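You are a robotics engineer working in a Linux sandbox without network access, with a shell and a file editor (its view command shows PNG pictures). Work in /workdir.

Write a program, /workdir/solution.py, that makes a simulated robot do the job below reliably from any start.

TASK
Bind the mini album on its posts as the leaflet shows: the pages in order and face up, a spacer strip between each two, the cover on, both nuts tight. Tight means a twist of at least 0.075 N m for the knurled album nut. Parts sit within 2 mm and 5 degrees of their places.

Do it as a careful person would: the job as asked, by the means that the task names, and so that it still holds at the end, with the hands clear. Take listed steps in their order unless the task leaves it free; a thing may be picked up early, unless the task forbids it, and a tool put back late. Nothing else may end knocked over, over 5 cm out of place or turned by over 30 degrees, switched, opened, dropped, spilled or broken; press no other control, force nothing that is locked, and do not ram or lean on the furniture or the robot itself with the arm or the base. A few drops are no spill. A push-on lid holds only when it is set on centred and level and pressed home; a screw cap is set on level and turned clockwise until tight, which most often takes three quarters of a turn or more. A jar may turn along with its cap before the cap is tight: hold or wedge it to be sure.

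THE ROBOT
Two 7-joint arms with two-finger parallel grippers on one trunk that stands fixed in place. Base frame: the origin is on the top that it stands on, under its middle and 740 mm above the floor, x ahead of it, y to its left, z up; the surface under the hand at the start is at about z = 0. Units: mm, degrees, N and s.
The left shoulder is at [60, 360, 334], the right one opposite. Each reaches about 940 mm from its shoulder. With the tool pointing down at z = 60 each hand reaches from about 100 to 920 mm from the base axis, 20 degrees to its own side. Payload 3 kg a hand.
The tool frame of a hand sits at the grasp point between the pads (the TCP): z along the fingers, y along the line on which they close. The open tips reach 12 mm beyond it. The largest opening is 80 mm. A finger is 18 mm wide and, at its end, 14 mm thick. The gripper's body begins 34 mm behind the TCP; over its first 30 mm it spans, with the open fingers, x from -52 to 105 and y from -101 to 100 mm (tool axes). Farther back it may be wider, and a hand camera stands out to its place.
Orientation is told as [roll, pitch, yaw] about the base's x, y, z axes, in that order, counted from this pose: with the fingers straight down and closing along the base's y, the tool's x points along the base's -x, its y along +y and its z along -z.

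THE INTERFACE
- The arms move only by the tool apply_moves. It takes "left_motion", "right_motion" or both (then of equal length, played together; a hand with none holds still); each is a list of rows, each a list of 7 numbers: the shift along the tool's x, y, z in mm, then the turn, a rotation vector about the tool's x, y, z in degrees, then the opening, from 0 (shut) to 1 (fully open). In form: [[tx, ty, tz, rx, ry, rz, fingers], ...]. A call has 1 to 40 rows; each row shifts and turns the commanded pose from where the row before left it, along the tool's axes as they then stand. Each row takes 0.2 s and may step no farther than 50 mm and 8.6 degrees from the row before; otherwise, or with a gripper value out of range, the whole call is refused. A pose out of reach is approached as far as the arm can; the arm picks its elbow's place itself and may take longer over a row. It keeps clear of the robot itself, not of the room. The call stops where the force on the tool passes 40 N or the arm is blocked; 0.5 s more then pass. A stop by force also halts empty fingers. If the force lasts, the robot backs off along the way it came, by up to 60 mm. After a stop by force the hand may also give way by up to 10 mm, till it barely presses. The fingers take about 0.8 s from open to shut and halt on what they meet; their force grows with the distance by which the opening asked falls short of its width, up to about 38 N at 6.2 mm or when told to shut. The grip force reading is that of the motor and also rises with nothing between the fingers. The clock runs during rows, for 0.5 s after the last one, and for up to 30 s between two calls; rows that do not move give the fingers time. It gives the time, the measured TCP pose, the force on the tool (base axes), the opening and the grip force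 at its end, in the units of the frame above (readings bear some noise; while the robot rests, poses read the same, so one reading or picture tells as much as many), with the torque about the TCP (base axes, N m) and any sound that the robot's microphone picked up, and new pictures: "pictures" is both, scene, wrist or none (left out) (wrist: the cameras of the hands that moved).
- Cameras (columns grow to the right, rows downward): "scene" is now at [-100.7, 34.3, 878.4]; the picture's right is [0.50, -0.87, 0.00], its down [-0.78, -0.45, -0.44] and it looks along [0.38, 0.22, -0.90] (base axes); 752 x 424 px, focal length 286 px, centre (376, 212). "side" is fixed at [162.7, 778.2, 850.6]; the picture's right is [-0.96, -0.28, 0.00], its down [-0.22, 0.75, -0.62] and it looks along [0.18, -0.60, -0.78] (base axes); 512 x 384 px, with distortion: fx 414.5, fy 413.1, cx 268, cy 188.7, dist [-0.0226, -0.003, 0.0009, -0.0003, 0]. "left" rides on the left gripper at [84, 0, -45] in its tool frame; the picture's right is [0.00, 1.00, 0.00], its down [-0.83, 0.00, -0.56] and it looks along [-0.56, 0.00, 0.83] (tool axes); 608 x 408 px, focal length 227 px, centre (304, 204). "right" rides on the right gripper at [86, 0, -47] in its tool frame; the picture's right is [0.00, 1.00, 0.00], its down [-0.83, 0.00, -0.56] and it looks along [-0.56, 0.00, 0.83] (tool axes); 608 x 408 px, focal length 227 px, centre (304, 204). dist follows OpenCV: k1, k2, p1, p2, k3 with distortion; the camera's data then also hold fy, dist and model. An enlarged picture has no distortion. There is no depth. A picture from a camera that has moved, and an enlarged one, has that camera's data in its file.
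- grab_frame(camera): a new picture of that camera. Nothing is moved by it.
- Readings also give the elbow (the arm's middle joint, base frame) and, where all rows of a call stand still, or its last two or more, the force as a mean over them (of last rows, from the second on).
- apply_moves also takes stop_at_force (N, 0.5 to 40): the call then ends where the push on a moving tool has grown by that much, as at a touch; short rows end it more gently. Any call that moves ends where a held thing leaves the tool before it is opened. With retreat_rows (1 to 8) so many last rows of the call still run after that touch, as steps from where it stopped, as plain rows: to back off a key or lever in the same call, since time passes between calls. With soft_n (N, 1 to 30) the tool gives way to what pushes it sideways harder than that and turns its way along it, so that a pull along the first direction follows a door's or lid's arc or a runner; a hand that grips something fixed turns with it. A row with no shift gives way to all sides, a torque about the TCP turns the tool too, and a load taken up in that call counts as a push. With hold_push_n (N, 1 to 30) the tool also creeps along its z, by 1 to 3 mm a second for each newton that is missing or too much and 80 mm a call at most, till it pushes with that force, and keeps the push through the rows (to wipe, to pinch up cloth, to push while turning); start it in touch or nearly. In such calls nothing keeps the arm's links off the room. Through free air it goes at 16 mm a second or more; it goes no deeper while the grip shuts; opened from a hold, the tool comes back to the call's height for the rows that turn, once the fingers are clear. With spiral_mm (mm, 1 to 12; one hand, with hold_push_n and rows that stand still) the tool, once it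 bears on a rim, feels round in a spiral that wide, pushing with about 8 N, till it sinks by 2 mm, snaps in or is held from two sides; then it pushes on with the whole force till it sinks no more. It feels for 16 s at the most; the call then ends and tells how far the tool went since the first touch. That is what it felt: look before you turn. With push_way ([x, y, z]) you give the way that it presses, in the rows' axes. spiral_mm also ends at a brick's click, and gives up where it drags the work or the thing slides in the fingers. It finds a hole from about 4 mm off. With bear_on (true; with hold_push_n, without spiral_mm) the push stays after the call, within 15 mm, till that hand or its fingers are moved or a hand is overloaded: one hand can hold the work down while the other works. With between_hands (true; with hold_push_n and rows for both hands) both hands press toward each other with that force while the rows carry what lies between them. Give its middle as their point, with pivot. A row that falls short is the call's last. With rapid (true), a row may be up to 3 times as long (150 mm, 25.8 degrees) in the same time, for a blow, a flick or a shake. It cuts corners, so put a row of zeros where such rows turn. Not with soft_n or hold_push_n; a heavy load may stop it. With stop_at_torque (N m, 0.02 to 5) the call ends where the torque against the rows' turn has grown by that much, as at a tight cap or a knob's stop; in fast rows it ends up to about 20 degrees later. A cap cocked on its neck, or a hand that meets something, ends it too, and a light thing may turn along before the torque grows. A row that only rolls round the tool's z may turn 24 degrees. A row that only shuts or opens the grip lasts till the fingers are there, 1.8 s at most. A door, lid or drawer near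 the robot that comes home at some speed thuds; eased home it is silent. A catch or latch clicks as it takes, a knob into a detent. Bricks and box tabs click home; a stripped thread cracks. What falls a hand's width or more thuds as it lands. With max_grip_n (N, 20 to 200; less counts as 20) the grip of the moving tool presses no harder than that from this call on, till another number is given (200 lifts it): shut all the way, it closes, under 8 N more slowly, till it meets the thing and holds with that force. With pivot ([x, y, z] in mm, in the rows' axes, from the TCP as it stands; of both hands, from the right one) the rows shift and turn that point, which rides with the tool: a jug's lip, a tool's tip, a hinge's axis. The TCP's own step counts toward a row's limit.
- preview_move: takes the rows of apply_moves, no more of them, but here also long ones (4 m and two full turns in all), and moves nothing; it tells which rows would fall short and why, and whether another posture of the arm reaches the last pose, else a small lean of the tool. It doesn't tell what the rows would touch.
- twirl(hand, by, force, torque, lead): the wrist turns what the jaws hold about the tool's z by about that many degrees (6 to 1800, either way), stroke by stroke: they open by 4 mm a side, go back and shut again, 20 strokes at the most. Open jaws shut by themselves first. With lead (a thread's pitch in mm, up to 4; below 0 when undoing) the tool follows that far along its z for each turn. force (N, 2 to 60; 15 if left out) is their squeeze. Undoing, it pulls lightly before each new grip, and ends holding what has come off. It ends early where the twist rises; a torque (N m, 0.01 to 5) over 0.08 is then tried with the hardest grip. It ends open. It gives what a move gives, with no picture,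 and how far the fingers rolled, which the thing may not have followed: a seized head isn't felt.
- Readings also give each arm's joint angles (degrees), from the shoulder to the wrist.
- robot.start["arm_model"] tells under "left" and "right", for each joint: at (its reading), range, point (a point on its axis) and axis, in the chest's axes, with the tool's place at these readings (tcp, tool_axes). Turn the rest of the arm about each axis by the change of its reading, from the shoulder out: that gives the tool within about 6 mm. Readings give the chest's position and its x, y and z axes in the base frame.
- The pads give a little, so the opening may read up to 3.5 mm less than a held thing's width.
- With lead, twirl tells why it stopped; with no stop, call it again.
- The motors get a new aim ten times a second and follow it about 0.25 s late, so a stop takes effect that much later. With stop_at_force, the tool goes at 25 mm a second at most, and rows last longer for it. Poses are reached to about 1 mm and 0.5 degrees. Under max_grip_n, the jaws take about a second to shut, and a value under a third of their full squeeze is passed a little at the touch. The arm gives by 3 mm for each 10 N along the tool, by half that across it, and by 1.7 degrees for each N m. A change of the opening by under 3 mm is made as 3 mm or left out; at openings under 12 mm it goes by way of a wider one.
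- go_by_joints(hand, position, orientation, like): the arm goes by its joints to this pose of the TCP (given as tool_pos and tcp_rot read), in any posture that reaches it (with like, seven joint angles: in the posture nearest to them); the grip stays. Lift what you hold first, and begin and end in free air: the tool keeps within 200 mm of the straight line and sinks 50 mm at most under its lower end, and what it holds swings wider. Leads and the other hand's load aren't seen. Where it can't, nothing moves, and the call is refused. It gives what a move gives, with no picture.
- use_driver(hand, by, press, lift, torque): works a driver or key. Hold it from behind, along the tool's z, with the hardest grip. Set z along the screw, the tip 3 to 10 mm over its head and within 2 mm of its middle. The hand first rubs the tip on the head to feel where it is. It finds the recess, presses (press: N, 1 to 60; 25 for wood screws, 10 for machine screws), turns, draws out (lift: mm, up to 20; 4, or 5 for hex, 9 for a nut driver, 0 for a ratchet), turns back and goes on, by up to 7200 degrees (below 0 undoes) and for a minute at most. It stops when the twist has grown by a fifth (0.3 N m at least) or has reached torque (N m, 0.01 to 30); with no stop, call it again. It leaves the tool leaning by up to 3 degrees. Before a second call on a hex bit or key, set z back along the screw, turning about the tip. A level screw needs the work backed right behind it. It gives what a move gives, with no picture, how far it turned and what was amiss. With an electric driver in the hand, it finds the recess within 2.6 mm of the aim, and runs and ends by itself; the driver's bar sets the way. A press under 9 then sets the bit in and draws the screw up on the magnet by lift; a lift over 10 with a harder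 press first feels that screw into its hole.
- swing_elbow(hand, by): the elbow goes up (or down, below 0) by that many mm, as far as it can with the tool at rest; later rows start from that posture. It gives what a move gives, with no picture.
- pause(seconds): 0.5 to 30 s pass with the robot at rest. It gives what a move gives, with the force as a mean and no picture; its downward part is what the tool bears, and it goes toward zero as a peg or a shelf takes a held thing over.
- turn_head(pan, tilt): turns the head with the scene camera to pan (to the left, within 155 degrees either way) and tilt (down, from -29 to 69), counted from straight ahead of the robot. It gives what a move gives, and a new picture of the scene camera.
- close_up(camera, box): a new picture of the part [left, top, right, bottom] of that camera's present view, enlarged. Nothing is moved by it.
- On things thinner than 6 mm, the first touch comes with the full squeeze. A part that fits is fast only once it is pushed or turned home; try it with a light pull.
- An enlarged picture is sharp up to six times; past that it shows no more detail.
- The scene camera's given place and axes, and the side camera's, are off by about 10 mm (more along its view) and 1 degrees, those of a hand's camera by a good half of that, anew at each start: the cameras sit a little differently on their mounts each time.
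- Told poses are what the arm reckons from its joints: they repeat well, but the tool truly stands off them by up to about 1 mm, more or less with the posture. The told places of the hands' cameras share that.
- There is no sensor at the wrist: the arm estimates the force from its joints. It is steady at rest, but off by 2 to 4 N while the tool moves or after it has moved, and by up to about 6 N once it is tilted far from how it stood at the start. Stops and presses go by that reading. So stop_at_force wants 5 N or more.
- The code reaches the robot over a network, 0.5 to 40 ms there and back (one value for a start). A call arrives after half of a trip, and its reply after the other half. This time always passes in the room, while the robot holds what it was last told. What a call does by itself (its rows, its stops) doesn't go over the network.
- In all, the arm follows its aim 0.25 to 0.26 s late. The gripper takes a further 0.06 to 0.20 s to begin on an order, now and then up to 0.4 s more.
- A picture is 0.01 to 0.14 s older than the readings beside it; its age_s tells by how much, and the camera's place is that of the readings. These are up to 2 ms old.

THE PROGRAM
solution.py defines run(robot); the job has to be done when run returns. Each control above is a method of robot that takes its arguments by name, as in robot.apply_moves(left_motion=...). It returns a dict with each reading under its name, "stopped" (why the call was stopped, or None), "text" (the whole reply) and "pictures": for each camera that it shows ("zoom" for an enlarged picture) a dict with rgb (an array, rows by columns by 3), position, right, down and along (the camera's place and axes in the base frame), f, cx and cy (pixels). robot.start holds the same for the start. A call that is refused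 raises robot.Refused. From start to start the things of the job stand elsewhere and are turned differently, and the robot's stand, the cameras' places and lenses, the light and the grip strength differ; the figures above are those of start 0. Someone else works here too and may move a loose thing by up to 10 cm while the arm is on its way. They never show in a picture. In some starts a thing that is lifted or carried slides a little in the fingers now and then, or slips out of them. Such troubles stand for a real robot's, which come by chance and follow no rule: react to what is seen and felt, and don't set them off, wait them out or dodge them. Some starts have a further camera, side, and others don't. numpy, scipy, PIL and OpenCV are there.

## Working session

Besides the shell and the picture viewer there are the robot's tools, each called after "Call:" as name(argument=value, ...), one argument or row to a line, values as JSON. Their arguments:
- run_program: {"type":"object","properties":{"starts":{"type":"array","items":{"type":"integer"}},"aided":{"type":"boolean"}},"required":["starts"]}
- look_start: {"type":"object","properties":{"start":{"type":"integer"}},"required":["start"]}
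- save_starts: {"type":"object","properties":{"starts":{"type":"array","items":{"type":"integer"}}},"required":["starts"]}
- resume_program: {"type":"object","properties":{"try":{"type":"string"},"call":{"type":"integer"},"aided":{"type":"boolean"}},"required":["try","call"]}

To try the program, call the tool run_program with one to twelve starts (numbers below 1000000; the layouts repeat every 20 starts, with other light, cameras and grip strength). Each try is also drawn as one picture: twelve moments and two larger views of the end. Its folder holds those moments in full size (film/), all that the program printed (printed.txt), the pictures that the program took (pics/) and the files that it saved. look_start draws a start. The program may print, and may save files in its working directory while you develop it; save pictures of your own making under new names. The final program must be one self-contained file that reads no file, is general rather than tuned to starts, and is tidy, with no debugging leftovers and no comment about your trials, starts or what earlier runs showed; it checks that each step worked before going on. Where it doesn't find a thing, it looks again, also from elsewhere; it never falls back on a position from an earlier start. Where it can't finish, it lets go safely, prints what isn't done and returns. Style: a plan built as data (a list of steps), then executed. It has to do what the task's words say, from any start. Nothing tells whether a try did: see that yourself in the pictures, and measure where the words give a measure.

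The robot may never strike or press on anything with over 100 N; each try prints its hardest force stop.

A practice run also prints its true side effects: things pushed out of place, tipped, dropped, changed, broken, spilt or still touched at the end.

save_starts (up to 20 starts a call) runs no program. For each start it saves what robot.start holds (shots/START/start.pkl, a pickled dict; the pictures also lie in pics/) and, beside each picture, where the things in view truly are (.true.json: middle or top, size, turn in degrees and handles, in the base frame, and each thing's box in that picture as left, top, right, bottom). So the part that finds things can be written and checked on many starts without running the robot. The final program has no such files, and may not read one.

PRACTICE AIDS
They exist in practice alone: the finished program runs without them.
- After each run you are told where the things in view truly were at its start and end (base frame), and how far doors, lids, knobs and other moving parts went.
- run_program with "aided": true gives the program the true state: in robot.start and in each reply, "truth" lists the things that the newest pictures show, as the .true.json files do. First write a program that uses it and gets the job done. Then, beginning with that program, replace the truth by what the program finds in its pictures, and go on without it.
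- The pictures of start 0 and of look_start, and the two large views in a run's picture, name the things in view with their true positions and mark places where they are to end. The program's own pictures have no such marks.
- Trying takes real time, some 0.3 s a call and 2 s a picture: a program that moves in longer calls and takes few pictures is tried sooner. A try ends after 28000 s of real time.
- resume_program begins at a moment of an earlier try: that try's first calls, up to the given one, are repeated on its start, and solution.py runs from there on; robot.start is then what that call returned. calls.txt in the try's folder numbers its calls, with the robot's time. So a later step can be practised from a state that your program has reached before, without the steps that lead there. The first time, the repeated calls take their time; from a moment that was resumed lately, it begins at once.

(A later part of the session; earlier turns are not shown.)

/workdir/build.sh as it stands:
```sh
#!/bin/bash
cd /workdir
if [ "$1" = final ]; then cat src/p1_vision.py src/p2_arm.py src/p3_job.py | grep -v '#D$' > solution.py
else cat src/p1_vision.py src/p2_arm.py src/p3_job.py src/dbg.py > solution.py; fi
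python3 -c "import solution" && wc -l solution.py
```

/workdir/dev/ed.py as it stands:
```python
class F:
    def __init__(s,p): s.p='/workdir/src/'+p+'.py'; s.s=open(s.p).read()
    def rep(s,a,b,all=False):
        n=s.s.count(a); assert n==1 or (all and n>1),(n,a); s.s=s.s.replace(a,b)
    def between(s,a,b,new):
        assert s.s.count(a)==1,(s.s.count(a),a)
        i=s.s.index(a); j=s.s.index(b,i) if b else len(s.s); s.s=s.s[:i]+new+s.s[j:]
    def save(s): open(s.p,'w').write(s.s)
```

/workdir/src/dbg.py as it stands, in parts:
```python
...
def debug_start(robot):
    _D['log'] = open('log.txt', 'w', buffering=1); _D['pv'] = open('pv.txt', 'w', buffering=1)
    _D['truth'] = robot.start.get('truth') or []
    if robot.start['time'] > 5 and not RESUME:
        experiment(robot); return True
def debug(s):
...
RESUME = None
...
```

```bash
cd /workdir; sed -n 305,460p src/p3_job.py
```

```text
        """An arm and a grip with which the part gets to its target, or else to a free rest.

        Grips that turn out not to work are added to the set of failed ones.
        """
        rests = sorted(self.free_rests(name), key=lambda rest: np.linalg.norm(rest[:2, 3] - (350, 0)))[:2]
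        for arm, direct in ((self.right, True), (self.left, False), (self.right, False)):
            for label, grip in self.grips(name, pose, direct, view):
                hand, load = pose @ grip, Load(name, np.linalg.inv(grip))
                above = raised(hand, LOOK_RISE)
                if direct:
                    goals = target(load)
                else:
                    goals = [rest @ frame((0, 0, size_of(name)[2]), (0, 0, yaw)) @ grip
                             for rest in rests for yaw in ((0, -25, 25, 180) if name != "spacer" else (0, 180, -20, 160))]
                goals = [goal for goal in goals if arm.might_reach(goal)]
                if (arm, direct, label) in failed or not (goals and arm.might_reach(hand) and arm.might_reach(above)):
                    continue
                self.make_room(arm)
                way = self.route(arm, above, after=[hand])
                for goal in goals if way else []:
                    if self.route(arm, goal, before=[*way, hand], load=load):
                        debug(f"  choice {arm.side} grip {label} direct {direct} goal {show(goal)}")  #D
                        return Pick(arm, grip, None if direct else goal @ load.pose)
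                failed.add((arm, direct, label))
        return None

    def fetch(self, name, target):
        """Ends with the part in the right hand, held so that it can go to its target."""
        for _ in range(4):
            pick = self.pick_up(name, target)
            if pick.rest is None:
                return
            self.put_down(pick.arm, pick.rest)
        raise Mishap("no good grip was found")

    def pick_up(self, name, target):
        pose, (width, _, thickness) = self.where(name), size_of(name)
        failed = set()
        pick = self.choose(name, pose, target, failed)
        for _ in range(3):
            if pick is None:
                self.forget(name, pose)
                raise Mishap(f"the {name} lies out of reach")
            arm = pick.arm
            arm.opening = FULL_OPENING
            if not self.travel(arm, raised(pose @ pick.grip, LOOK_RISE)):
                raise Mishap("the way to it was blocked")
            view = arm.look(placed(pose, extent(name)), margin=12)
            seen = self.sight(view, name, pose[:3, 3], (pose[2, 3] - self.floor,))
            if seen is None:
                view = arm.look()
                seen = self.sight(view, name, pose[:3, 3], (10, 30))
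            self.forget(name, pose)
            if seen is None:
                raise Mishap(f"the {name} is not where it was")
            seen = turned_toward(seen, pose) if name == "spacer" else seen
            debug(f"  look {name} {show(seen)}" + truth_of(name, seen))  #D
            self.forget(name, seen)
            self.known[name].insert(0, seen)
            stayed, pose = near(seen, pose, 20, 15), seen
            failed = failed if stayed else set()
            pick = self.choose(name, pose, target, failed, view)
            if stayed and pick and pick.arm is arm:
                break
        else:
            raise Mishap(f"the {name} keeps moving")

        arm.opening = width + 14
        way = self.route(arm, raised(pose @ pick.grip, 20)) if not near(arm.pose, raised(pose @ pick.grip, LOOK_RISE), 40, 20) else None
        arm.follow(way or [raised(pose @ pick.grip, 40), raised(pose @ pick.grip, 20)], 25)
        views = [view, arm.look(placed(pose, extent(name)))]
        slack = (3, 3, 4, 3, 3, 3) if name != "nut" else (3, 3, 4, 0.5, 0.5, 0.01)
        pose, _ = best_fit(views, outlines_of(name), [pose], slack, (3, 2, 1, 0.6))
        debug(f"  close {name} {show(pose)} s {max(support(views[1:], o, pose) for o in outlines_of(name)):.2f}" + truth_of(name, pose))  #D
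        debug_draw("pick_" + name, views, [(outlines_of(name)[0], pose)])  #D
        if max(support(views[1:], outline, pose) for outline in outlines_of(name)) < 0.5:
            arm.rise(LOOK_RISE - 20)
            raise Mishap(f"the {name} has moved")
        hand = (levelled(pose) if tilt(pose) < 2.5 else pose) @ pick.grip
        arm.settle(raised(hand, 13), 0.5 if name == "nut" else 1.0, 1.0)
        flat = name != "nut" and pose[2, 3] - thickness < self.floor + 2.5
        arm.descend(raised(hand, -1.5 * flat))
        overlap = -within(pose, placed(arm.pose, (0, 0, TIP)))[2]
        if overlap > 1.5:
            arm.jaws(0)
        debug(f"  grip overlap {overlap:.1f} width {arm.width} hand {show(arm.pose)}")  #D
        if abs(arm.width - width + 1) > 3.5:
            arm.jaws(width + 14)
            arm.rise(LOOK_RISE)
            raise Mishap(f"the fingers did not get hold of the {name}")
        self.forget(name, pose)
        arm.load = Load(name, between_pads(name, np.linalg.inv(arm.pose) @ pose))
        self.carry(arm, [raised(arm.pose, 25)], 10)
        return pick

    def carry(self, arm, way, pace=25):
        stopped = arm.follow(way, pace)
        self.check_load(arm)
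        if stopped:
            raise Mishap("the move was stopped: " + stopped)

    def carry_to(self, arm, goal):
        way = self.route(arm, goal, load=arm.load)
        if way is None:
            raise Mishap("there is no way with this grip")
        self.carry(arm, way)

    def check_load(self, arm):
        if "left the tool" in (arm.reply["stopped"] or "") or arm.width < size_of(arm.load.name)[0] - 6:
            self.lost(arm)

    def lost(self, arm):
        name, last = arm.load.name, arm.pose @ arm.load.pose
        debug(f"  LOST {name} at {show(last)} t {arm.reply['time']}")  #D
        arm.load = None
        arm.jaws(FULL_OPENING)
        self.look_for_fallen(arm, name, last)
        raise Mishap(f"the {name} slipped out of the fingers")

    def look_for_fallen(self, arm, name, last):
        """Looks for a part below the place where it was last held."""
        arm.follow([at_least(arm.pose, self.floor + 90)])
        for back, rpy in product((0, 50), ((0, 25, 0), (0, 10, 0), (0, 10, 90), (0, 25, -90))):
            spot = tool_frame((*last[:2, 3], self.floor + 170), rpy) @ frame((-40 + back, 0, 0))
            if self.travel(arm, spot):
                view = arm.look()
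                pose = self.sight(view, name, last[:3, 3], (6, 20, 40))
                debug_draw("lost_" + name, [view], [] if pose is None else [(outlines_of(name)[0], pose)])  #D
                debug("  fell to " + ("?" if pose is None else show(pose)) + truth_of(name, last))  #D
                if pose is not None:
                    self.forget(name, pose)
                    self.known[name].insert(0, pose)
                return

    def measure_load(self, arm):
        """Finds how the part sits in the fingers."""
        name, expected = arm.load.name, arm.pose @ arm.load.pose
        points = placed(expected, extent(name))
        views = [arm.look(points)]
        if name == "nut":
            views[0].finger_margin = -0.5
        else:
            far = points[np.argsort(within(arm.pose, points)[:, 0])[:4]]
            views.append(arm.look(np.vstack([far, far + 0.35 * (expected[:3, 3] - far.mean(0))])))
        slides = sorted(product((0, -7, 7, -15, 15), (0, -2.5, 2.5), (0, -6, 6, -14, 14)),
                        key=lambda slide: np.abs(slide) @ (1, 2, 1))
        starts = [arm.pose @ frame((x, 0, TIP - 3 + z), (0, pitch, 0)) @ frame((0, 0, 3 - TIP)) @ arm.load.pose
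                  for x, z, pitch in slides]
        slack = (5, 5, 3, 8, 8, 5)
        rough = best_fit(views, outlines_of(name), starts, slack, (4, 2, 1, 0.6, 0.4))
        pose, share = max(rough, best_fit(views, outlines_of(name), [rough.pose], slack, (2.5, 1.5, 1, 0.6, 0.4)),
                          key=lambda result: result.support)
        debug(f"  held {name} s {share:.2f} change {step_between(expected, pose).round(2)} at {show(pose)}" + truth_of(name, pose))  #D
        debug_draw("held_" + name, views, [(outlines_of(name)[0], pose)])  #D
        if share < 0.7:
            arm.follow([arm.pose])
```

```bash
cd /workdir; cat src/p1_vision.py
```

```text
"""Bind the mini album: pages in the leaflet's order, spacers between, cover on, nuts tight.

The right hand threads every part; the left hand brings over what lies beyond the right
one's reach. Everything is located with the hand cameras, by fitting the parts' edges.
Poses are 4 x 4 matrices in the base frame; units are mm, degrees and N.
"""
from collections import namedtuple
from itertools import product

import cv2
import numpy as np
from scipy.ndimage import gaussian_filter1d
from scipy.optimize import least_squares
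from scipy.spatial.transform import Rotation

# ----------------------------------------------------------------------------- the kit

# A flat part's frame lies in the middle of its top face, x toward its holes, y along it.
Plate = namedtuple("Plate", "half_width thickness hole_x")
PAGE = Plate(27.0, 3.0, 18.5)
COVER = Plate(27.0, 4.0, 18.5)
SPACER = Plate(8.5, 4.0, 0.0)
HALF_LENGTH = 62.5
HOLE_Y, HOLE_RADIUS = 40.0, 2.9
POST_HEIGHT, POST_RADIUS = 43.0, 2.5
TRINKET_HEIGHT = 4.0
NUT_HEIGHT, NUT_RADIUS, NUT_FACE_RADIUS, NUT_BORE_RADIUS = 12.0, 9.5, 8.7, 2.85
COLLAR_HEIGHT, COLLAR_RADIUS = 3.6, 7.5
THREAD_PITCH = 0.8

# Hue and range of colour strength, both against the grey of the craft board.
Kind = namedtuple("Kind", "plate hue strength")
KINDS = {
    "blue": Kind(PAGE, 198, (0.12, 1.2)),
    "pink": Kind(PAGE, 349, (0.22, 1.2)),
    "green": Kind(PAGE, 100, (0.15, 1.2)),
    "yellow": Kind(PAGE, 55, (0.40, 1.6)),
    "purple": Kind(PAGE, 272, (0.12, 1.2)),
    "cover": Kind(COVER, 35, (0.0, 0.30)),
    "spacer": Kind(SPACER, 35, (0.30, 1.2)),
    "nut": Kind(None, 42, (0.45, 2.5)),
}
PAGE_COLOURS = [name for name, kind in KINDS.items() if kind.plate is PAGE]

# ---------------------------------------------------------------------------- geometry

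POINTING_DOWN = np.diag([-1.0, 1.0, -1.0, 1.0])


def frame(xyz=(0, 0, 0), rpy=(0, 0, 0)):
    pose = np.eye(4)
    pose[:3, :3] = Rotation.from_euler("xyz", rpy, degrees=True).as_matrix()
    pose[:3, 3] = xyz
    return pose


def tool_frame(xyz, rpy):
    return frame(xyz, rpy) @ POINTING_DOWN


def nudged(pose, step):
    """The pose after a shift and a rotation vector in its own axes."""
    change = frame(step[:3])
    change[:3, :3] = Rotation.from_rotvec(step[3:], degrees=True).as_matrix()
    return pose @ change


def step_between(start, end):
    change = np.linalg.inv(start) @ end
    return np.r_[change[:3, 3], Rotation.from_matrix(change[:3, :3]).as_rotvec(degrees=True)]


def near(first, second, mm, degrees=180):
    step = step_between(first, second)
    return np.linalg.norm(step[:3]) <= mm and np.linalg.norm(step[3:]) <= degrees


def raised(pose, by):
    return frame((0, 0, by)) @ pose


def placed(pose, points):
    return np.asarray(points, float) @ pose[:3, :3].T + pose[:3, 3]


def within(pose, points):
    return (np.asarray(points, float) - pose[:3, 3]) @ pose[:3, :3]


def wrapped(angle):
    return (angle + 180) % 360 - 180


def heading(pose):
    return np.degrees(np.arctan2(-pose[0, 1], pose[1, 1]))


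def tilt(pose):
    return np.degrees(np.arccos(min(1.0, abs(pose[2, 2]))))


def levelled(pose):
    return frame(pose[:3, 3], (0, 0, heading(pose)))


def grid(xs, ys, z=0.0):
    return np.stack(np.broadcast_arrays(np.asarray(xs, float)[:, None], np.asarray(ys, float), z), -1)


def corners(xs, ys, zs):
    return np.array(list(product(xs, ys, zs)), float)


# ---------------------------------------------------------------------------- outlines
# An outline maps the camera's place, in the part's frame, to a list of edges.
# An edge is an array of points, each with its tangent.

def line(start, end, count):
    start, end = np.array(start, float), np.array(end, float)
    along = (end - start) / np.linalg.norm(end - start)
    return np.c_[np.linspace(start, end, count), np.tile(along, (count, 1))]


def circle(centre, radius, count):
    angle = np.linspace(0, 2 * np.pi, count, endpoint=False)
    cos, sin, zero = np.cos(angle), np.sin(angle), np.zeros(count)
    return np.c_[np.add(centre, radius * np.c_[cos, sin, zero]), -sin, cos, zero]


def flanks(eye, centre, radius, low, high, count):
    """The two lines that bound an upright cylinder as seen from the eye."""
    toward = eye[:2] - centre
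    distance = max(np.linalg.norm(toward), 1.01 * radius)
    bearing, spread = np.arctan2(toward[1], toward[0]), np.arccos(radius / distance)
    feet = [centre + radius * np.array([np.cos(a), np.sin(a)]) for a in (bearing - spread, bearing + spread)]
    return [line([*foot, low], [*foot, high], count) for foot in feet]


def plate_outline(plate, holes=True, at_foot=False):
    """The rim of the top face; at_foot takes the sides that face the camera at their foot instead."""
    w, l = plate.half_width, HALF_LENGTH
    bores = [circle((plate.hole_x, s * HOLE_Y, 0), HOLE_RADIUS, 16) for s in (-1, 1)] if holes else []

    def outline(eye):
        sides = [(s, -plate.thickness * (at_foot and s * eye[0] > w)) for s in (-1, 1)]
        ends = [(s, -plate.thickness * (at_foot and s * eye[1] > l)) for s in (-1, 1)]
        return ([line((s * w, 4 - l, z), (s * w, l - 4, z), 40) for s, z in sides]
                + [line((3 - w, s * l, z), (w - 3, s * l, z), 16) for s, z in ends] + bores)
    return outline


def posts_outline(stack_height):
    """The posts above the stack. The album's frame lies between their feet, on the back."""
    def outline(eye):
        return [edge for s in (-1, 1) for edge in flanks(
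            eye, np.array([0, s * HOLE_Y]), POST_RADIUS, stack_height + 1, POST_HEIGHT - 2, 16)]
    return outline


def nut_outline(eye):
    """A nut's frame lies in the middle of its top face; its collar is at the bottom."""
    body = circle((0, 0, NUT_FACE_RADIUS - NUT_RADIUS), NUT_RADIUS - 0.1, 48)
    collar = circle((0, 0, -NUT_HEIGHT), COLLAR_RADIUS, 48)
    slope = (body[:, :2] @ eye[:2] / NUT_RADIUS - NUT_RADIUS) / max(eye[2], 1)
    body[slope > 0, 2] = COLLAR_HEIGHT - NUT_HEIGHT
    return [circle((0, 0, 0), NUT_BORE_RADIUS, 24), circle((0, 0, 0), NUT_FACE_RADIUS, 48),
            body[slope > -0.7], collar[slope * COLLAR_HEIGHT > NUT_RADIUS - COLLAR_RADIUS + 0.5]]


# ---------------------------------------------------------------------------- pictures

class View:
    """A hand camera's picture, with the pose and the opening of the hand that took it."""

    def __init__(self, picture, arm):
        self.rgb = picture["rgb"].astype(np.float32)
        self.focal = picture["f"]
        self.centre = np.array([picture["cx"], picture["cy"]]) - 0.5
        self.told = frame(picture["position"])
        self.told[:3, :3] = Rotation.from_matrix(
            np.stack([picture["right"], picture["down"], picture["along"]], 1)).as_matrix()
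        self.tool, self.width, self.mount = arm.pose, arm.width, arm.mount
        self.finger_margin = 2.5

    @property
    def camera(self):
        return self.told @ self.mount

    def project(self, points, mount=None):
        local = within(self.camera if mount is None else self.told @ mount, points)
        return self.centre + self.focal * local[..., :2] / np.maximum(local[..., 2:], 1e-3)

    def colours(self, points):
        return self.sample(self.project(points))

    def sample(self, pixels):
        pixels = np.clip(pixels, -1e4, 1e4).astype(np.float32)
        flat = pixels.reshape(pixels.shape[0], -1, 2)
        colours = cv2.remap(self.rgb, flat, None, cv2.INTER_LINEAR, borderMode=cv2.BORDER_REPLICATE)
        return colours.reshape(*pixels.shape[:-1], 3)

    def shows(self, points):
        """Which points lie inside the picture and not behind a finger."""
        pixels = self.project(points)
        inside = np.all((pixels > 3) & (pixels < np.array(self.rgb.shape[1::-1]) - 4), -1)
        eye, local = within(self.tool, self.camera[:3, 3]), within(self.tool, points)
        for x in (10.0, 0.0, -10.0):
            share = (eye[0] - x) / np.maximum(eye[0] - local[..., :1], 1e-3)
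            crossing = eye + share * (local - eye)
            out, depth = np.abs(crossing[..., 1]) - self.width / 2, crossing[..., 2]
            finger = (out > -self.finger_margin) & (out < 17 + 0.6 * np.maximum(0, 6 - depth)) & (depth < 14)
            inside &= ~((share[..., 0] < 1) & (finger | (depth < -25)))
        return inside

    def find_edge(self, edge, reach, as_line=False):
        """Looks up to reach mm to both sides of an edge's points for where it truly lies.

        Gives the pixels found, the normals, the contrasts and the reach in pixels.
        """
        points = edge[:, :3]
        pixels = self.project(points)
        along = self.project(points + 0.05 * edge[:, 3:]) - pixels
        along /= np.linalg.norm(along, axis=1, keepdims=True) + 1e-9
        normal = along[:, ::-1] * (-1, 1)
        span = np.maximum(reach * self.focal / np.linalg.norm(points - self.camera[:3, 3], axis=1), 2.5)
        step = max(0.05, 0.4 / np.median(span))
        steps = np.arange(-int(1 / step) - 5, int(1 / step) + 6) * step
        across = pixels[:, None] + (span[:, None] * steps)[..., None] * normal[:, None]
        aside = (3 * step * span[:, None] * along)[:, None]
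        profile = sum(self.sample(across + k * aside) for k in (-1, 0, 1)) / 3
        slope = 5 * np.linalg.norm(gaussian_filter1d(profile, 1.8, axis=1, order=1), axis=2)
        before, here, after, steps = slope[:, 4:-6], slope[:, 5:-5], slope[:, 6:-4], steps[5:-5]
        favour = np.exp(-0.7 * steps ** 2)
        if as_line:
            favour = np.exp(-((steps - strongest_line(points, here, steps)[:, None]) / (3 * step)) ** 2)
        peaks = here * (here >= before) * (here > after)
        best = np.arange(len(points)), np.argmax(peaks * favour, 1)
        curve = np.minimum(before[best] - 2 * here[best] + after[best], -1e-6)
        offset = steps[best[1]] + step * np.clip(0.5 * (before[best] - after[best]) / curve, -0.5, 0.5)
        return pixels + (offset * span)[:, None] * normal, normal, peaks[best], span

    def misses(self, points, found, normal):
        """How far points fall from their edges, in pixels, and how that grows as they move."""
        local = within(self.camera, points)
        slant = local[:, :2] / local[:, 2:]
        growth = self.focal / local[:, 2:] * np.c_[normal, -(normal * slant).sum(1)]
        return ((self.project(points) - found) * normal).sum(1), growth @ self.camera[:3, :3].T


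def strongest_line(points, contrast, steps):
    """For each point of a straight edge, the offset of the line that most points vote for."""
    share = np.linalg.norm(points - points[0], axis=1) / np.linalg.norm(points[-1] - points[0])
    first, last = (index.reshape(-1, 1) for index in np.indices((len(steps), len(steps))))
    index = np.rint(first + share * (last - first)).astype(int)
    votes = np.sqrt(np.minimum(contrast, 120))[np.arange(len(points)), index].mean(1)
    votes *= 1 - 0.08 * (steps[first] ** 2 + steps[last] ** 2 + (steps[first] - steps[last]) ** 2)[:, 0]
    return steps[index[votes.argmax()]]


Fit = namedtuple("Fit", "pose support")
EDGE_CONTRAST = 12.0


def visible_edges(view, outline, pose):
    """For each edge of an outline at a pose, its visible points in the base frame."""
    edges = outline(within(pose, view.camera[:3, 3]))
    whole = np.vstack(edges)
    whole = np.c_[placed(pose, whole[:, :3]), whole[:, 3:] @ pose[:3, :3].T]
    cuts = np.cumsum([len(edge) for edge in edges])[:-1]
    return [edge[seen] for edge, seen in zip(np.split(whole, cuts), np.split(view.shows(whole[:, :3]), cuts))]


def support(views, outline, pose):
    """The share of an outline's edges that the pictures bear out."""
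    hits = {}
    for view in views:
        edges = visible_edges(view, outline, pose)
        for number, edge in enumerate(edges):
            if len(edge) >= 5:
                found, normal, contrast, span = view.find_edge(edge, 1.5)
                miss = np.abs(view.misses(edge[:, :3], found, normal)[0])
                hits.setdefault(number, []).extend((miss < np.maximum(0.8, 0.22 * span)) & (contrast > EDGE_CONTRAST))
    return sum(np.mean(hit) for hit in hits.values()) / max(len(hits), 0.8 * len(edges))


def fit(views, outline, pose, slack, reaches):
    """Moves a pose, by about slack at most, till its outline lies on the pictures' edges."""
    stiffness, moved = 1 / np.square(np.array(slack, float)), np.zeros(6)
    for reach in reaches:
        targets = []
        for view in views:
            matches = []
            for edge in visible_edges(view, outline, pose):
                if len(edge) >= 5:
                    straight = np.allclose(edge[0, 3:], edge[1, 3:])
                    if straight or np.ptp(edge[:, :3], axis=0).max() > 2.5 * reach:
                        matches.append((edge[:, :3], *view.find_edge(edge, reach, straight and reach > 1.4)))
            if matches:
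                points, found, normal, contrast, span = (np.concatenate(column) for column in zip(*matches))
                targets.append((view, within(pose, points), found, normal, span, ramp(contrast, 0.6 * EDGE_CONTRAST, 2 * EDGE_CONTRAST)))
        for tolerance in (0.6, 0.3, 0.2, 0.12):
            matrix, pull = np.diag(stiffness), stiffness * moved
            for view, local, found, normal, span, trust in targets:
                miss, growth = view.misses(placed(pose, local), found, normal)
                growth = growth @ pose[:3, :3]
                jacobian = np.c_[growth, np.radians(np.cross(local, growth))]
                weight = 0.25 * trust / ((tolerance * span) ** 2 + miss ** 2)
                matrix, pull = matrix + (jacobian.T * weight) @ jacobian, pull + jacobian.T @ (weight * miss)
            step = -np.linalg.solve(matrix, pull)
            pose, moved = nudged(pose, step), moved + step
    return Fit(pose, support(views, outline, pose))


def best_fit(views, outlines, poses, slack, reaches, enough=0.85):
    best = None
    for pose in poses:
        results = [fit(views, outline, pose, slack, reaches) for outline in outlines]
        best = max(([best] if best else []) + results, key=lambda result: result.support)
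        if best.support >= enough:
            break
    return best


def outlines_of(name):
    plate = KINDS[name].plate
    return [plate_outline(plate), plate_outline(plate, at_foot=True)] if plate else [nut_outline]


# --------------------------------------------------------------------- finding the parts

Sighting = namedtuple("Sighting", "name pose support")
CELL = 2.0
MAP_X, MAP_Y = np.arange(60, 640, CELL), np.arange(-420, 780, CELL)


def tones(rgb, grey):
    """Brightness, hue and colour strength against a neutral grey."""
    red, green, blue = np.moveaxis(np.log((rgb + 4) / (grey + 4)), -1, 0)
    a, b = red - (green + blue) / 2, 0.866 * (green - blue)
    return rgb.max(-1) / grey.max(), np.degrees(np.arctan2(b, a)), np.hypot(a, b)


def ramp(value, low, high):
    return np.clip((value - low) / (high - low), 0, 1)


def stands_out(brightness, hue, strength):
    """How unlike the craft board a colour is."""
    return np.maximum(ramp(brightness, 1.35, 1.8), ramp(strength * np.minimum(brightness, 1.2), 0.16, 0.28))


def likeness(name, brightness, hue, strength):
    kind = KINDS[name]
    low, high = kind.strength
    off = np.abs(wrapped(hue - kind.hue))
    if name == "cover":
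        return ramp(brightness, 1.3, 1.7) * ramp(strength, high + 0.1, high) * ramp(off * strength, 12, 7)
    like = ramp(strength * brightness, 0.14, 0.24) * ramp(strength, low - 0.06, low + 0.04) * ramp(off, 36, 18)
    glare = ramp(brightness, 2.2, 2.6) * ramp(strength, 0.4, 0.3)
    return np.maximum(like, glare) if name == "nut" else like


def cell_mask(shape_test, radius):
    steps = np.arange(-(radius // CELL), radius // CELL + 1) * CELL
    mask = shape_test(*np.meshgrid(steps, steps, indexing="ij")).astype(np.float32)
    return mask / mask.sum()


def plate_template(plate, yaw):
    cos, sin = np.cos(np.radians(yaw)), np.sin(np.radians(yaw))

    def beyond(x, y):
        return np.maximum(np.abs(cos * x + sin * y) - plate.half_width, np.abs(cos * y - sin * x) - HALF_LENGTH)
    return (cell_mask(lambda x, y: beyond(x, y) < -1, 82)
            - cell_mask(lambda x, y: np.abs(beyond(x, y) - 6) < 4, 82))


def nut_template():
    return (cell_mask(lambda x, y: np.hypot(x, y) < NUT_RADIUS, 20)
            - 2 * cell_mask(lambda x, y: np.abs(np.hypot(x, y) - 17) < 2.5, 20))


class TopView:
    """A picture redrawn as seen from straight above, on the plane at a given height."""

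    def __init__(self, view, height, board=None, around=None, radius=150):
        self.view, self.height = view, height
        self.xs, self.ys = MAP_X, MAP_Y
        if around is not None:
            self.xs, self.ys = (c + np.arange(-radius, radius, CELL) for c in around[:2])
        points = grid(self.xs, self.ys, height)
        self.seen = view.shows(points)
        self.rgb = sum(view.colours(points + (dx, dy, 0)) for dx in (-0.5, 0.5) for dy in (-0.5, 0.5)) / 4
        self.grey = board_grey(view, board)
        self.tones = tones(self.rgb, self.grey)

    def candidates(self, name, count):
        """The places that look most like that kind of part, best first."""
        plate = KINDS[name].plate
        evidence = np.where(self.seen, (stands_out(*self.tones) + likeness(name, *self.tones)) / 2, 0.3).astype(np.float32)
        yaws = np.arange(-90, 90, 5) if plate else [0]
        scores = np.array([cv2.filter2D(evidence, -1, plate_template(plate, yaw) if plate else nut_template())
                           for yaw in yaws])
        score, poses = scores.max(0) * self.seen, []
        while len(poses) < count and score.max() > 0.2:
            i, j = np.unravel_index(score.argmax(), score.shape)
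            poses.append(frame((self.xs[i], self.ys[j], self.height), (0, 0, yaws[scores[:, i, j].argmax()])))
            local = np.abs(within(poses[-1], grid(self.xs, self.ys, self.height)))
            score[(local[..., 0] < (plate.half_width + 6 if plate else 14)) & (local[..., 1] < (45 if plate else 14))] = 0
        return poses

    def sightings(self, name, count=6):
        found = []
        for pose in self.candidates(name, count):
            sighting = examine(self.view, self.grey, name, pose)
            if sighting and not any(near(sighting.pose, other.pose, 8) for other in found):
                found.append(sighting)
        return found


def board_grey(view, board):
    """The colour of the craft board: the largest dark thing in the work area."""
    points = board.points if board else grid(MAP_X[::4], MAP_Y[::4])
    colours = view.colours(points)[view.shows(points)]
    if len(colours) < 20:
        colours = view.rgb[::8, ::8].reshape(-1, 3)
    colours = colours[np.argsort(colours.sum(1))]
    low, high = (0.2, 0.5) if board else (0.1, 0.25)
    return np.median(colours[int(low * len(colours)):int(high * len(colours))], 0) + 1e-3


def spot_contrast(view, pose, centres, inner, outer):
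    """How much round spots on a part, such as its holes, differ from their surroundings."""
    contrasts = []
    for centre in centres:
        spot, around = (placed(pose, circle(centre, r, 16)[:, :3]) for r in (inner, outer))
        if view.shows(spot).all():
            spot, around = (np.median(view.colours(points), 0) for points in (spot, around))
            contrasts.append(np.linalg.norm(spot - around) / (np.linalg.norm(around) + 1))
    return np.mean(contrasts) if contrasts else 0.0


def hole_contrast(view, plate, pose):
    return spot_contrast(view, pose, [(plate.hole_x, s * HOLE_Y, 0) for s in (-1, 1)], 1.2, 5.0)


def has_colour(view, grey, name, pose):
    """Whether the face of a plate at this pose, beside any trinket, has that part's colour."""
    plate = KINDS[name].plate
    points = placed(pose, grid(np.linspace(-0.8, 0.8, 12) * plate.half_width, np.r_[-58:-22:2, 24:60:2]))
    colours = view.colours(points)[view.shows(points)]
    if len(colours) < 100 or stands_out(*tones(colours, grey)).mean() < 0.7:
        return False
    if np.mean(colours.max(1) < 250) > 0.15:
        colours = colours[colours.max(1) < 250]
    shades = tones(colours, grey)
    votes = {rival: likeness(rival, *shades).mean() for rival in PAGE_COLOURS + ["cover", name]}
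    if plate is SPACER:
        return votes[name] > 0.55 and np.median(shades[1]) < (KINDS[name].hue + KINDS["yellow"].hue) / 2 + 2
    return votes[name] == max(votes.values()) and votes[name] > (0.3 if name == "cover" else 0.55)


LOOSE = (12, 12, 10, 8, 8, 10)


def examine(view, grey, name, pose):
    """Fits that kind of part at a likely place. Gives a sighting if it is truly there."""
    plate = KINDS[name].plate
    if plate is None:
        starts = [along_ray(view, pose, rise) for rise in (3, 9, -3)]
        result = best_fit([view], [nut_outline], starts, (5, 5, 5, 1, 1, 1), (3, 2, 1, 0.6), 0.7)
        real = result.support > 0.5 and spot_contrast(view, result.pose, [(0, 0, 0)], 1.0, 6.0) > 0.2
        return Sighting(name, *result) if real else None
    face = placed(pose, grid(np.linspace(-0.6, 0.6, 5) * plate.half_width, np.arange(-50, 51, 5)))
    if likeness(name, *tones(view.colours(face), grey)).mean() < 0.15:
        return None
    starts = [along_ray(view, pose, rise) @ frame((0, slide, 0)) for slide in (0, 7, -7) for rise in (0, 10, -8)]
    rough = best_fit([view], [plate_outline(plate, holes=False)], starts, LOOSE, (7, 4, 2), 0.8)
    pose = max((rough.pose, rough.pose @ frame(rpy=(0, 0, 180))), key=lambda p: hole_contrast(view, plate, p))
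    result = best_fit([view], outlines_of(name), [pose], LOOSE, (2, 1.5, 1, 0.6))
    real = result.support > 0.6 and has_colour(view, grey, name, result.pose)
    if plate is SPACER:
        real = real and hole_contrast(view, plate, result.pose) > 0.2
    return Sighting(name, *result) if real else None


def along_ray(view, pose, rise):
    """The pose moved up by that much, along the camera's line of sight."""
    ray = pose[:3, 3] - view.camera[:3, 3]
    return frame(ray * rise / ray[2]) @ pose


class Board:
    """The craft board's extent, from a picture that shows most of it."""

    def __init__(self, view, height=0.0):
        top = TopView(view, height)
        dark = ((top.tones[0] < 1.5) & (top.tones[2] < 0.17) & top.seen).astype(np.uint8)
        count, labels, stats, _ = cv2.connectedComponentsWithStats(cv2.morphologyEx(dark, cv2.MORPH_OPEN, np.ones((4, 4))))
        self.found = count > 1 and stats[1:, cv2.CC_STAT_AREA].max() * CELL ** 2 > 60000
        if self.found:
            mat = labels == 1 + stats[1:, cv2.CC_STAT_AREA].argmax()
            rows, columns = np.flatnonzero(mat.sum(1) > 80), np.flatnonzero(mat.sum(0) > 15)
            self.low = np.array([top.xs[rows[0]], top.ys[columns[0]]])
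            self.high = np.array([top.xs[rows[-1]], top.ys[columns[-1]]])
            self.middle = (self.low + self.high) / 2
            self.height = height

    @property
    def points(self):
        return grid(*(np.arange(low + 8, high - 8, 6) for low, high in zip(self.low, self.high)), self.height)
```

```bash
cd /workdir; cat dev/lg; grep -n "Step 6" -A40 runs/013_start8/pv.txt | cut -c1-420 | head -60
```

```text
#!/bin/bash
# lg run [from-regex] [n]
grep -v "    view\|    drawn\|^  t \|  gap \|leaflet " runs/$1/log.txt | sed 's/stopped in row \([0-9]*\) ([a-z ]*): the force on the tool changed.*/force row \1/' | cut -c1-200 | awk -v p="${2:-.}" '$0~p{f=1} f' | head -${3:-60}
29:Step 6: find the posts
30-left 5 [330.0 620.0 300.0] h45.0 t0.0 every row is in reach
31-right 5 [269.3 270.5 93.0] h90.1 t0.0 right hand would fall short: row 4 (row 4: the arm would meet the robot's body; short by 202.0 mm and 30.0 degrees; another posture of the arm reaches the last pose)
32-right 6 [269.3 270.5 93.0] h90.1 t0.0 right hand would fall short: row 5, 6 (row 5: the arm would meet the other arm; short by 227.0 mm and 32.0 degrees; another posture of the arm reaches the last pose)
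33-right 7 [269.3 270.5 93.0] h90.1 t0.0 right hand would fall short: row 4, 5, 6, 7 (row 4: the arm would meet the other arm; short by 126.0 mm and 14.0 degrees; another posture of the arm reaches the last pose)
34-right 6 [269.3 270.5 93.0] h90.1 t0.0 right hand would fall short: row 3, 4, 5, 6 (row 3: the arm would meet the robot's body; short by 63.0 mm and 15.0 degrees; another posture of the arm reaches the last pose)
35-right 7 [269.3 270.5 93.0] h90.1 t0.0 right hand would fall short: row 4, 5, 6, 7 (row 4: the arm would meet the robot's body; short by 66.0 mm and 16.0 degrees; another posture of the arm reaches the last pose)
36-right 8 [269.3 270.5 93.0] h90.1 t0.0 right hand would fall short: row 4, 5, 6, 7, 8 (row 4: the arm would meet the robot's body; short by 107.0 mm and 20.0 degrees; another posture of the arm reaches the last pose)
37-right 5 [269.3 250.5 93.0] h90.1 t0.0 right hand would fall short: row 4 (row 4: the arm would meet the robot's body; short by 187.0 mm and 28.0 degrees; another posture of the arm reaches the last pose)
38-right 6 [269.3 250.5 93.0] h90.1 t0.0 right hand would fall short: row 5 (row 5: the arm would meet the other arm; short by 201.0 mm and 29.0 degrees; another posture of the arm reaches the last pose)
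39-right 7 [269.3 250.5 93.0] h90.1 t0.0 right hand would fall short: row 4, 5, 6, 7 (row 4: the arm would meet the other arm; short by 112.0 mm and 12.0 degrees; another posture of the arm reaches the last pose)
40-right 6 [269.3 250.5 93.0] h90.1 t0.0 right hand would fall short: row 3, 4, 5, 6 (row 3: the arm would meet the robot's body; short by 59.0 mm and 15.0 degrees; another posture of the arm reaches the last pose)
41-right 7 [269.3 250.5 93.0] h90.1 t0.0 right hand would fall short: row 4, 5, 6, 7 (row 4: the arm would meet the robot's body; short by 62.0 mm and 15.0 degrees; another posture of the arm reaches the last pose)
42-right 8 [269.3 250.5 93.0] h90.1 t0.0 right hand would fall short: row 4, 5, 6, 7, 8 (row 4: the arm would meet the robot's body; short by 102.0 mm and 19.0 degrees; another posture of the arm reaches the last pose)
43-right 5 [269.3 230.5 93.0] h90.1 t0.0 right hand would fall short: row 4 (row 4: the arm would meet the robot's body; short by 151.0 mm and 23.0 degrees; another posture of the arm reaches the last pose)
44-right 6 [269.3 230.5 93.0] h90.1 t0.0 right hand would fall short: row 5 (row 5: the arm would meet the other arm; short by 153.0 mm and 22.0 degrees; another posture of the arm reaches the last pose)
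45-right 7 [269.3 230.5 93.0] h90.1 t0.0 right hand would fall short: row 4, 5, 6, 7 (row 4: the arm would meet the other arm; short by 99.0 mm and 12.0 degrees; another posture of the arm reaches the last pose)
46-right 6 [269.3 230.5 93.0] h90.1 t0.0 right hand would fall short: row 3, 4, 5, 6 (row 3: the arm would meet the robot's body; short by 54.0 mm and 14.0 degrees; another posture of the arm reaches the last pose)
47-right 7 [269.3 230.5 93.0] h90.1 t0.0 right hand would fall short: row 4, 5, 6, 7 (row 4: the arm would meet the robot's body; short by 57.0 mm and 15.0 degrees; another posture of the arm reaches the last pose)
48-right 8 [269.3 230.5 93.0] h90.1 t0.0 right hand would fall short: row 4, 5, 6, 7, 8 (row 4: the arm would meet the robot's body; short by 97.0 mm and 18.0 degrees; another posture of the arm reaches the last pose)
49-right 5 [331.3 270.6 93.0] h90.1 t0.0 right hand would fall short: row 4 (row 4: the arm would meet the other arm; short by 218.0 mm and 32.0 degrees; no clear posture reaches the last pose from here; it does with the tool turned by [0.0, -15.0, 0.0] degrees about the base axes)
50-right 5 [331.3 250.6 93.0] h90.1 t0.0 right hand would fall short: row 4 (row 4: the arm would meet the other arm; short by 187.0 mm and 28.0 degrees; another posture of the arm reaches the last pose)
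51-right 6 [331.3 250.6 93.0] h90.1 t0.0 right hand would fall short: row 5 (row 5: the arm would meet the other arm; short by 220.0 mm and 32.0 degrees; another posture of the arm reaches the last pose)
52-right 7 [331.3 250.6 93.0] h90.1 t0.0 right hand would fall short: row 4, 5, 6, 7 (row 4: the arm would meet the other arm; short by 92.0 mm and 11.0 degrees; another posture of the arm reaches the last pose)
53-right 6 [331.3 250.6 93.0] h90.1 t0.0 right hand would fall short: row 3, 4, 5, 6 (row 3: the arm would meet the robot's body; short by 57.0 mm and 14.0 degrees; another posture of the arm reaches the last pose)
54-right 7 [331.3 250.6 93.0] h90.1 t0.0 right hand would fall short: row 4, 5, 6, 7 (row 4: the arm would meet the robot's body; short by 60.0 mm and 15.0 degrees; another posture of the arm reaches the last pose)
55-right 8 [331.3 250.6 93.0] h90.1 t0.0 right hand would fall short: row 4, 5, 6, 7, 8 (row 4: the arm would meet the robot's body; short by 94.0 mm and 18.0 degrees; another posture of the arm reaches the last pose)
56-right 5 [331.3 230.6 93.0] h90.1 t0.0 right hand would fall short: row 4 (row 4: the arm would meet the other arm; short by 170.0 mm and 26.0 degrees; another posture of the arm reaches the last pose)
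57-right 6 [331.3 230.6 93.0] h90.1 t0.0 right hand would fall short: row 5 (row 5: the arm would meet the other arm; short by 140.0 mm and 21.0 degrees; another posture of the arm reaches the last pose)
58-right 7 [331.3 230.6 93.0] h90.1 t0.0 right hand would fall short: row 4, 5, 6, 7 (row 4: the arm would meet the other arm; short by 79.0 mm and 10.0 degrees; another posture of the arm reaches the last pose)
59-right 6 [331.3 230.6 93.0] h90.1 t0.0 right hand would fall short: row 3, 4, 5, 6 (row 3: the arm would meet the robot's body; short by 51.0 mm and 13.0 degrees; another posture of the arm reaches the last pose)
60-right 7 [331.3 230.6 93.0] h90.1 t0.0 right hand would fall short: row 4, 5, 6, 7 (row 4: the arm would meet the robot's body; short by 57.0 mm and 14.0 degrees; another posture of the arm reaches the last pose)
61-right 8 [331.3 230.6 93.0] h90.1 t0.0 right hand would fall short: row 4, 5, 6, 7, 8 (row 4: the arm would meet the robot's body; short by 90.0 mm and 17.0 degrees; another posture of the arm reaches the last pose)
62-right 5 [414.5 81.0 99.9] h89.6 t0.0 right hand would fall short: row 4, 5 (row 4: the arm would meet the other arm; short by 18.0 mm and 3.0 degrees; another posture of the arm reaches the last pose)
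63-right 6 [414.5 81.0 99.9] h89.6 t0.0 right hand would fall short: row 5, 6 (row 5: the arm would meet the other arm; short by 21.0 mm and 4.0 degrees; another posture of the arm reaches the last pose)
64-right 7 [414.5 81.0 99.9] h89.6 t0.0 right hand would fall short: row 5 (row 5: the arm would meet the other arm; short by 87.0 mm and 12.0 degrees; another posture of the arm reaches the last pose)
65-right 6 [414.5 81.0 99.9] h89.6 t0.0 right hand would fall short: row 3, 4, 5, 6 (row 3: the arm would meet the robot's body; short by 23.0 mm and 7.0 degrees; another posture of the arm reaches the last pose)
66-right 7 [414.5 81.0 99.9] h89.6 t0.0 right hand would fall short: row 4, 5, 6, 7 (row 4: the arm would meet the robot's body; short by 17.0 mm and 5.0 degrees; another posture of the arm reaches the last pose)
67-right 8 [414.5 81.0 99.9] h89.6 t0.0 right hand would fall short: row 4, 5, 6, 7, 8 (row 4: the arm would meet the robot's body; short by 57.0 mm and 13.0 degrees; another posture of the arm reaches the last pose)
68-right 5 [414.3 61.0 99.9] h89.6 t0.0 every row is in reach
69-right 3 [476.5 80.5 99.9] h89.6 t0.0 right hand would fall short: row 2, 3 (row 2: the arm would meet the robot's body; short by 41.0 mm and 0.0 degrees; another posture of the arm reaches the last pose)
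```

Call:
resume_program(
  try="012_start1",
  call=969,
  aided=true,
)

```text
start 1: the program crashed; ended at 909 s after 0 calls; force stops 0; side effects: none; picture: runs/014_start1/film.png
truly, at the start (base frame, mm): blue album page middle [340.0, -20.0, 18.0], turned -90.0 degrees; spacer strip middle [335.0, 465.0, 16.0], turned 0.0 degrees; pink album page middle [255.0, 360.0, 18.0], turned -90.0 degrees; spacer strip middle [335.0, -125.0, 16.0], turned 0.0 degrees; green album page middle [425.0, 360.0, 18.0], turned -90.0 degrees; spacer strip middle [335.0, 515.0, 16.0], turned 0.0 degrees; yellow album page middle [255.0, -20.0, 18.0], turned -90.0 degrees; spacer strip middle [335.0, -175.0, 16.0], turned 0.0 degrees; purple album page middle [340.0, 360.0, 16.0], turned -90.0 degrees; rose-print album cover middle [425.0, -20.0, 16.0], turned -90.0 degrees; knurled album nut middle [380.0, 210.0, 12.0], turned -90.0 degrees; knurled album nut middle [365.0, 141.0, 12.0], turned 16.0 degrees; mini album leaflet middle [608.0, 152.0, 133.0], turned -90.0 degrees; keepsake lid middle [590.0, -450.0, 19.0], turned -90.0 degrees; grey craft board middle [350.0, 170.0, 7.0], turned -90.0 degrees; keepsake box middle [345.0, -450.0, 24.0], turned -90.0 degrees
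truly, at the end (base frame, mm): blue album page middle [279.0, 170.0, 15.0], turned -89.0 degrees; spacer strip middle [298.0, 170.0, 30.0], turned 91.0 degrees; pink album page middle [279.0, 170.0, 22.0], turned -89.0 degrees; spacer strip middle [298.0, 171.0, 37.0], turned 91.0 degrees; green album page middle [280.0, 170.0, 29.0], turned -89.0 degrees; spacer strip middle [298.0, 170.0, 23.0], turned 91.0 degrees; yellow album page middle [280.0, 170.0, 36.0], turned -89.0 degrees; spacer strip middle [298.0, 170.0, 16.0], turned 91.0 degrees; purple album page middle [280.0, 170.0, 41.0], turned -90.0 degrees; rose-print album cover middle [280.0, 170.0, 44.0], turned -90.0 degrees; knurled album nut middle [380.0, 210.0, 12.0], turned -90.0 degrees; knurled album nut middle [298.0, 130.0, 53.0], turned 12.0 degrees; album back with posts middle [280.0, 170.0, 30.0], turned -90.0 degrees; grey craft board middle [350.0, 170.0, 7.0], turned -90.0 degrees; mini album leaflet middle [608.0, 152.0, 133.0], turned -90.0 degrees; napkin middle [549.0, 785.0, 25.0], its own corners [[580.0, 877.0, 2.0], [527.0, 819.0, 10.0], [568.0, 668.0, 0.0], [619.0, 694.0, 48.0]], 18% lying open
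Traceback (most recent call last):
  File "solution.py", line 1453, in run
    if debug_start(robot): return  #D
       ~~~~~~~~~~~^^^^^^^
  File "solution.py", line 1479, in debug_start
    experiment(robot); return True
    ~~~~~~~~~~^^^^^^^
  File "solution.py", line 1532, in experiment
    arm = Arm(robot, 'right'); arm.opening = arm.width
  File "solution.py", line 605, in __init__
    self.first_view = View(robot.start["pictures"][side], self)
                           ~~~~~~~~~~~~~~~~~~~~~~~^^^^^^
KeyError: 'right'
```

```bash
cd /workdir; python3 - <<'E'
exec(open('/workdir/dev/ed.py').read())
f=F('dbg')
f.rep("""    if robot.start['time'] > 5 and not RESUME:
""","""    if robot.start['time'] > 5:
        pics = dict(robot.start.get('pictures') or {})
        for side in ('left', 'right'):
            if side not in pics: pics[side] = robot.grab_frame(camera=side)['pictures'][side]
        robot.start['pictures'] = pics
    if robot.start['time'] > 5 and not RESUME:
""")
f.save()
E
./build.sh
```

```text
1545 solution.py
```

Call:
resume_program(
  try="012_start1",
  call=969,
  aided=true,
)

```text
start 1: the program ran to its end; ended at 993 s after 39 calls; force stops 0; side effects: none; picture: runs/015_start1/film.png
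truly, at the start (base frame, mm): blue album page middle [340.0, -20.0, 18.0], turned -90.0 degrees; spacer strip middle [335.0, 465.0, 16.0], turned 0.0 degrees; pink album page middle [255.0, 360.0, 18.0], turned -90.0 degrees; spacer strip middle [335.0, -125.0, 16.0], turned 0.0 degrees; green album page middle [425.0, 360.0, 18.0], turned -90.0 degrees; spacer strip middle [335.0, 515.0, 16.0], turned 0.0 degrees; yellow album page middle [255.0, -20.0, 18.0], turned -90.0 degrees; spacer strip middle [335.0, -175.0, 16.0], turned 0.0 degrees; purple album page middle [340.0, 360.0, 16.0], turned -90.0 degrees; rose-print album cover middle [425.0, -20.0, 16.0], turned -90.0 degrees; knurled album nut middle [380.0, 210.0, 12.0], turned -90.0 degrees; knurled album nut middle [365.0, 141.0, 12.0], turned 16.0 degrees; mini album leaflet middle [608.0, 152.0, 133.0], turned -90.0 degrees; keepsake lid middle [590.0, -450.0, 19.0], turned -90.0 degrees; grey craft board middle [350.0, 170.0, 7.0], turned -90.0 degrees; keepsake box middle [345.0, -450.0, 24.0], turned -90.0 degrees
truly, at the end (base frame, mm): blue album page middle [280.0, 170.0, 15.0], turned -90.0 degrees; spacer strip middle [299.0, 170.0, 30.0], turned 90.0 degrees; pink album page middle [280.0, 170.0, 22.0], turned -90.0 degrees; spacer strip middle [299.0, 171.0, 37.0], turned 90.0 degrees; green album page middle [280.0, 170.0, 29.0], turned -90.0 degrees; spacer strip middle [299.0, 170.0, 23.0], turned 90.0 degrees; yellow album page middle [280.0, 170.0, 36.0], turned -90.0 degrees; spacer strip middle [299.0, 170.0, 16.0], turned 90.0 degrees; purple album page middle [280.0, 170.0, 41.0], turned -90.0 degrees; rose-print album cover middle [280.0, 170.0, 44.0], turned -90.0 degrees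; knurled album nut middle [380.0, 210.0, 12.0], turned -90.0 degrees; knurled album nut middle [298.0, 130.0, 53.0], turned 11.0 degrees; album back with posts middle [280.0, 170.0, 30.0], turned -90.0 degrees; grey craft board middle [350.0, 170.0, 7.0], turned -90.0 degrees; mini album leaflet middle [608.0, 152.0, 133.0], turned -90.0 degrees; napkin middle [549.0, 785.0, 25.0], its own corners [[580.0, 877.0, 2.0], [527.0, 819.0, 10.0], [568.0, 668.0, 0.0], [619.0, 694.0, 48.0]], 18% lying open
```

```bash
cd /workdir; cat runs/015_start1/log.txt | cut -c1-400
```

```text
start [([380.0, 210.0, 12.0], -90.0), ([298.0, 130.0, 53.0], 12.0)]
twirl 0.15 ', tilt: [18.4, 63.2]\nfingers rolled: 23.0\nstrokes: 2\nstopped: the twist at the wrist rose to the torque asked for' [299.2 130.3 65.4] h53.2 t0.1 T [0.21, 0.12, 0.04]
  after [([380.0, 210.0, 12.0], -90.0), ([298.0, 130.0, 53.0], 12.0)]
twirl 0.2 ', tilt: [18.4, 63.2]\nfingers rolled: 90.0\nstrokes: 2' [299.4 130.0 65.8] h-6.9 t0.6 T [0.13, 0.21, 0.04]
  after [([380.0, 210.0, 12.0], -90.0), ([298.0, 130.0, 53.0], 11.0)]
twirl 0.3 ', tilt: [18.4, 63.2]\nfingers rolled: 90.0\nstrokes: 2' [299.2 130.1 65.6] h-7.1 t0.5 T [0.17, 0.15, 0.01]
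  after [([380.0, 210.0, 12.0], -90.0), ([298.0, 130.0, 53.0], 11.0)]
twirl 0.4 ', tilt: [18.4, 63.2]\nfingers rolled: 90.0\nstrokes: 2' [298.9 130.0 65.8] h-6.7 t0.4 T [0.04, 0.33, 0.04]
  after [([380.0, 210.0, 12.0], -90.0), ([298.0, 130.0, 53.0], 11.0)]
twirl 0.55 ', tilt: [18.4, 63.2]\nfingers rolled: 90.0\nstrokes: 2' [299.1 130.1 65.4] h-7.1 t0.3 T [0.1, 0.23, -0.04]
  after [([380.0, 210.0, 12.0], -90.0), ([298.0, 130.0, 53.0], 11.0)]
twirl 0.8 ', tilt: [18.4, 63.2]\nfingers rolled: 90.0\nstrokes: 2' [299.8 130.8 65.2] h-7.1 t0.3 T [0.09, 0.18, 0.06]
  after [([380.0, 210.0, 12.0], -90.0), ([298.0, 130.0, 53.0], 11.0)]
```

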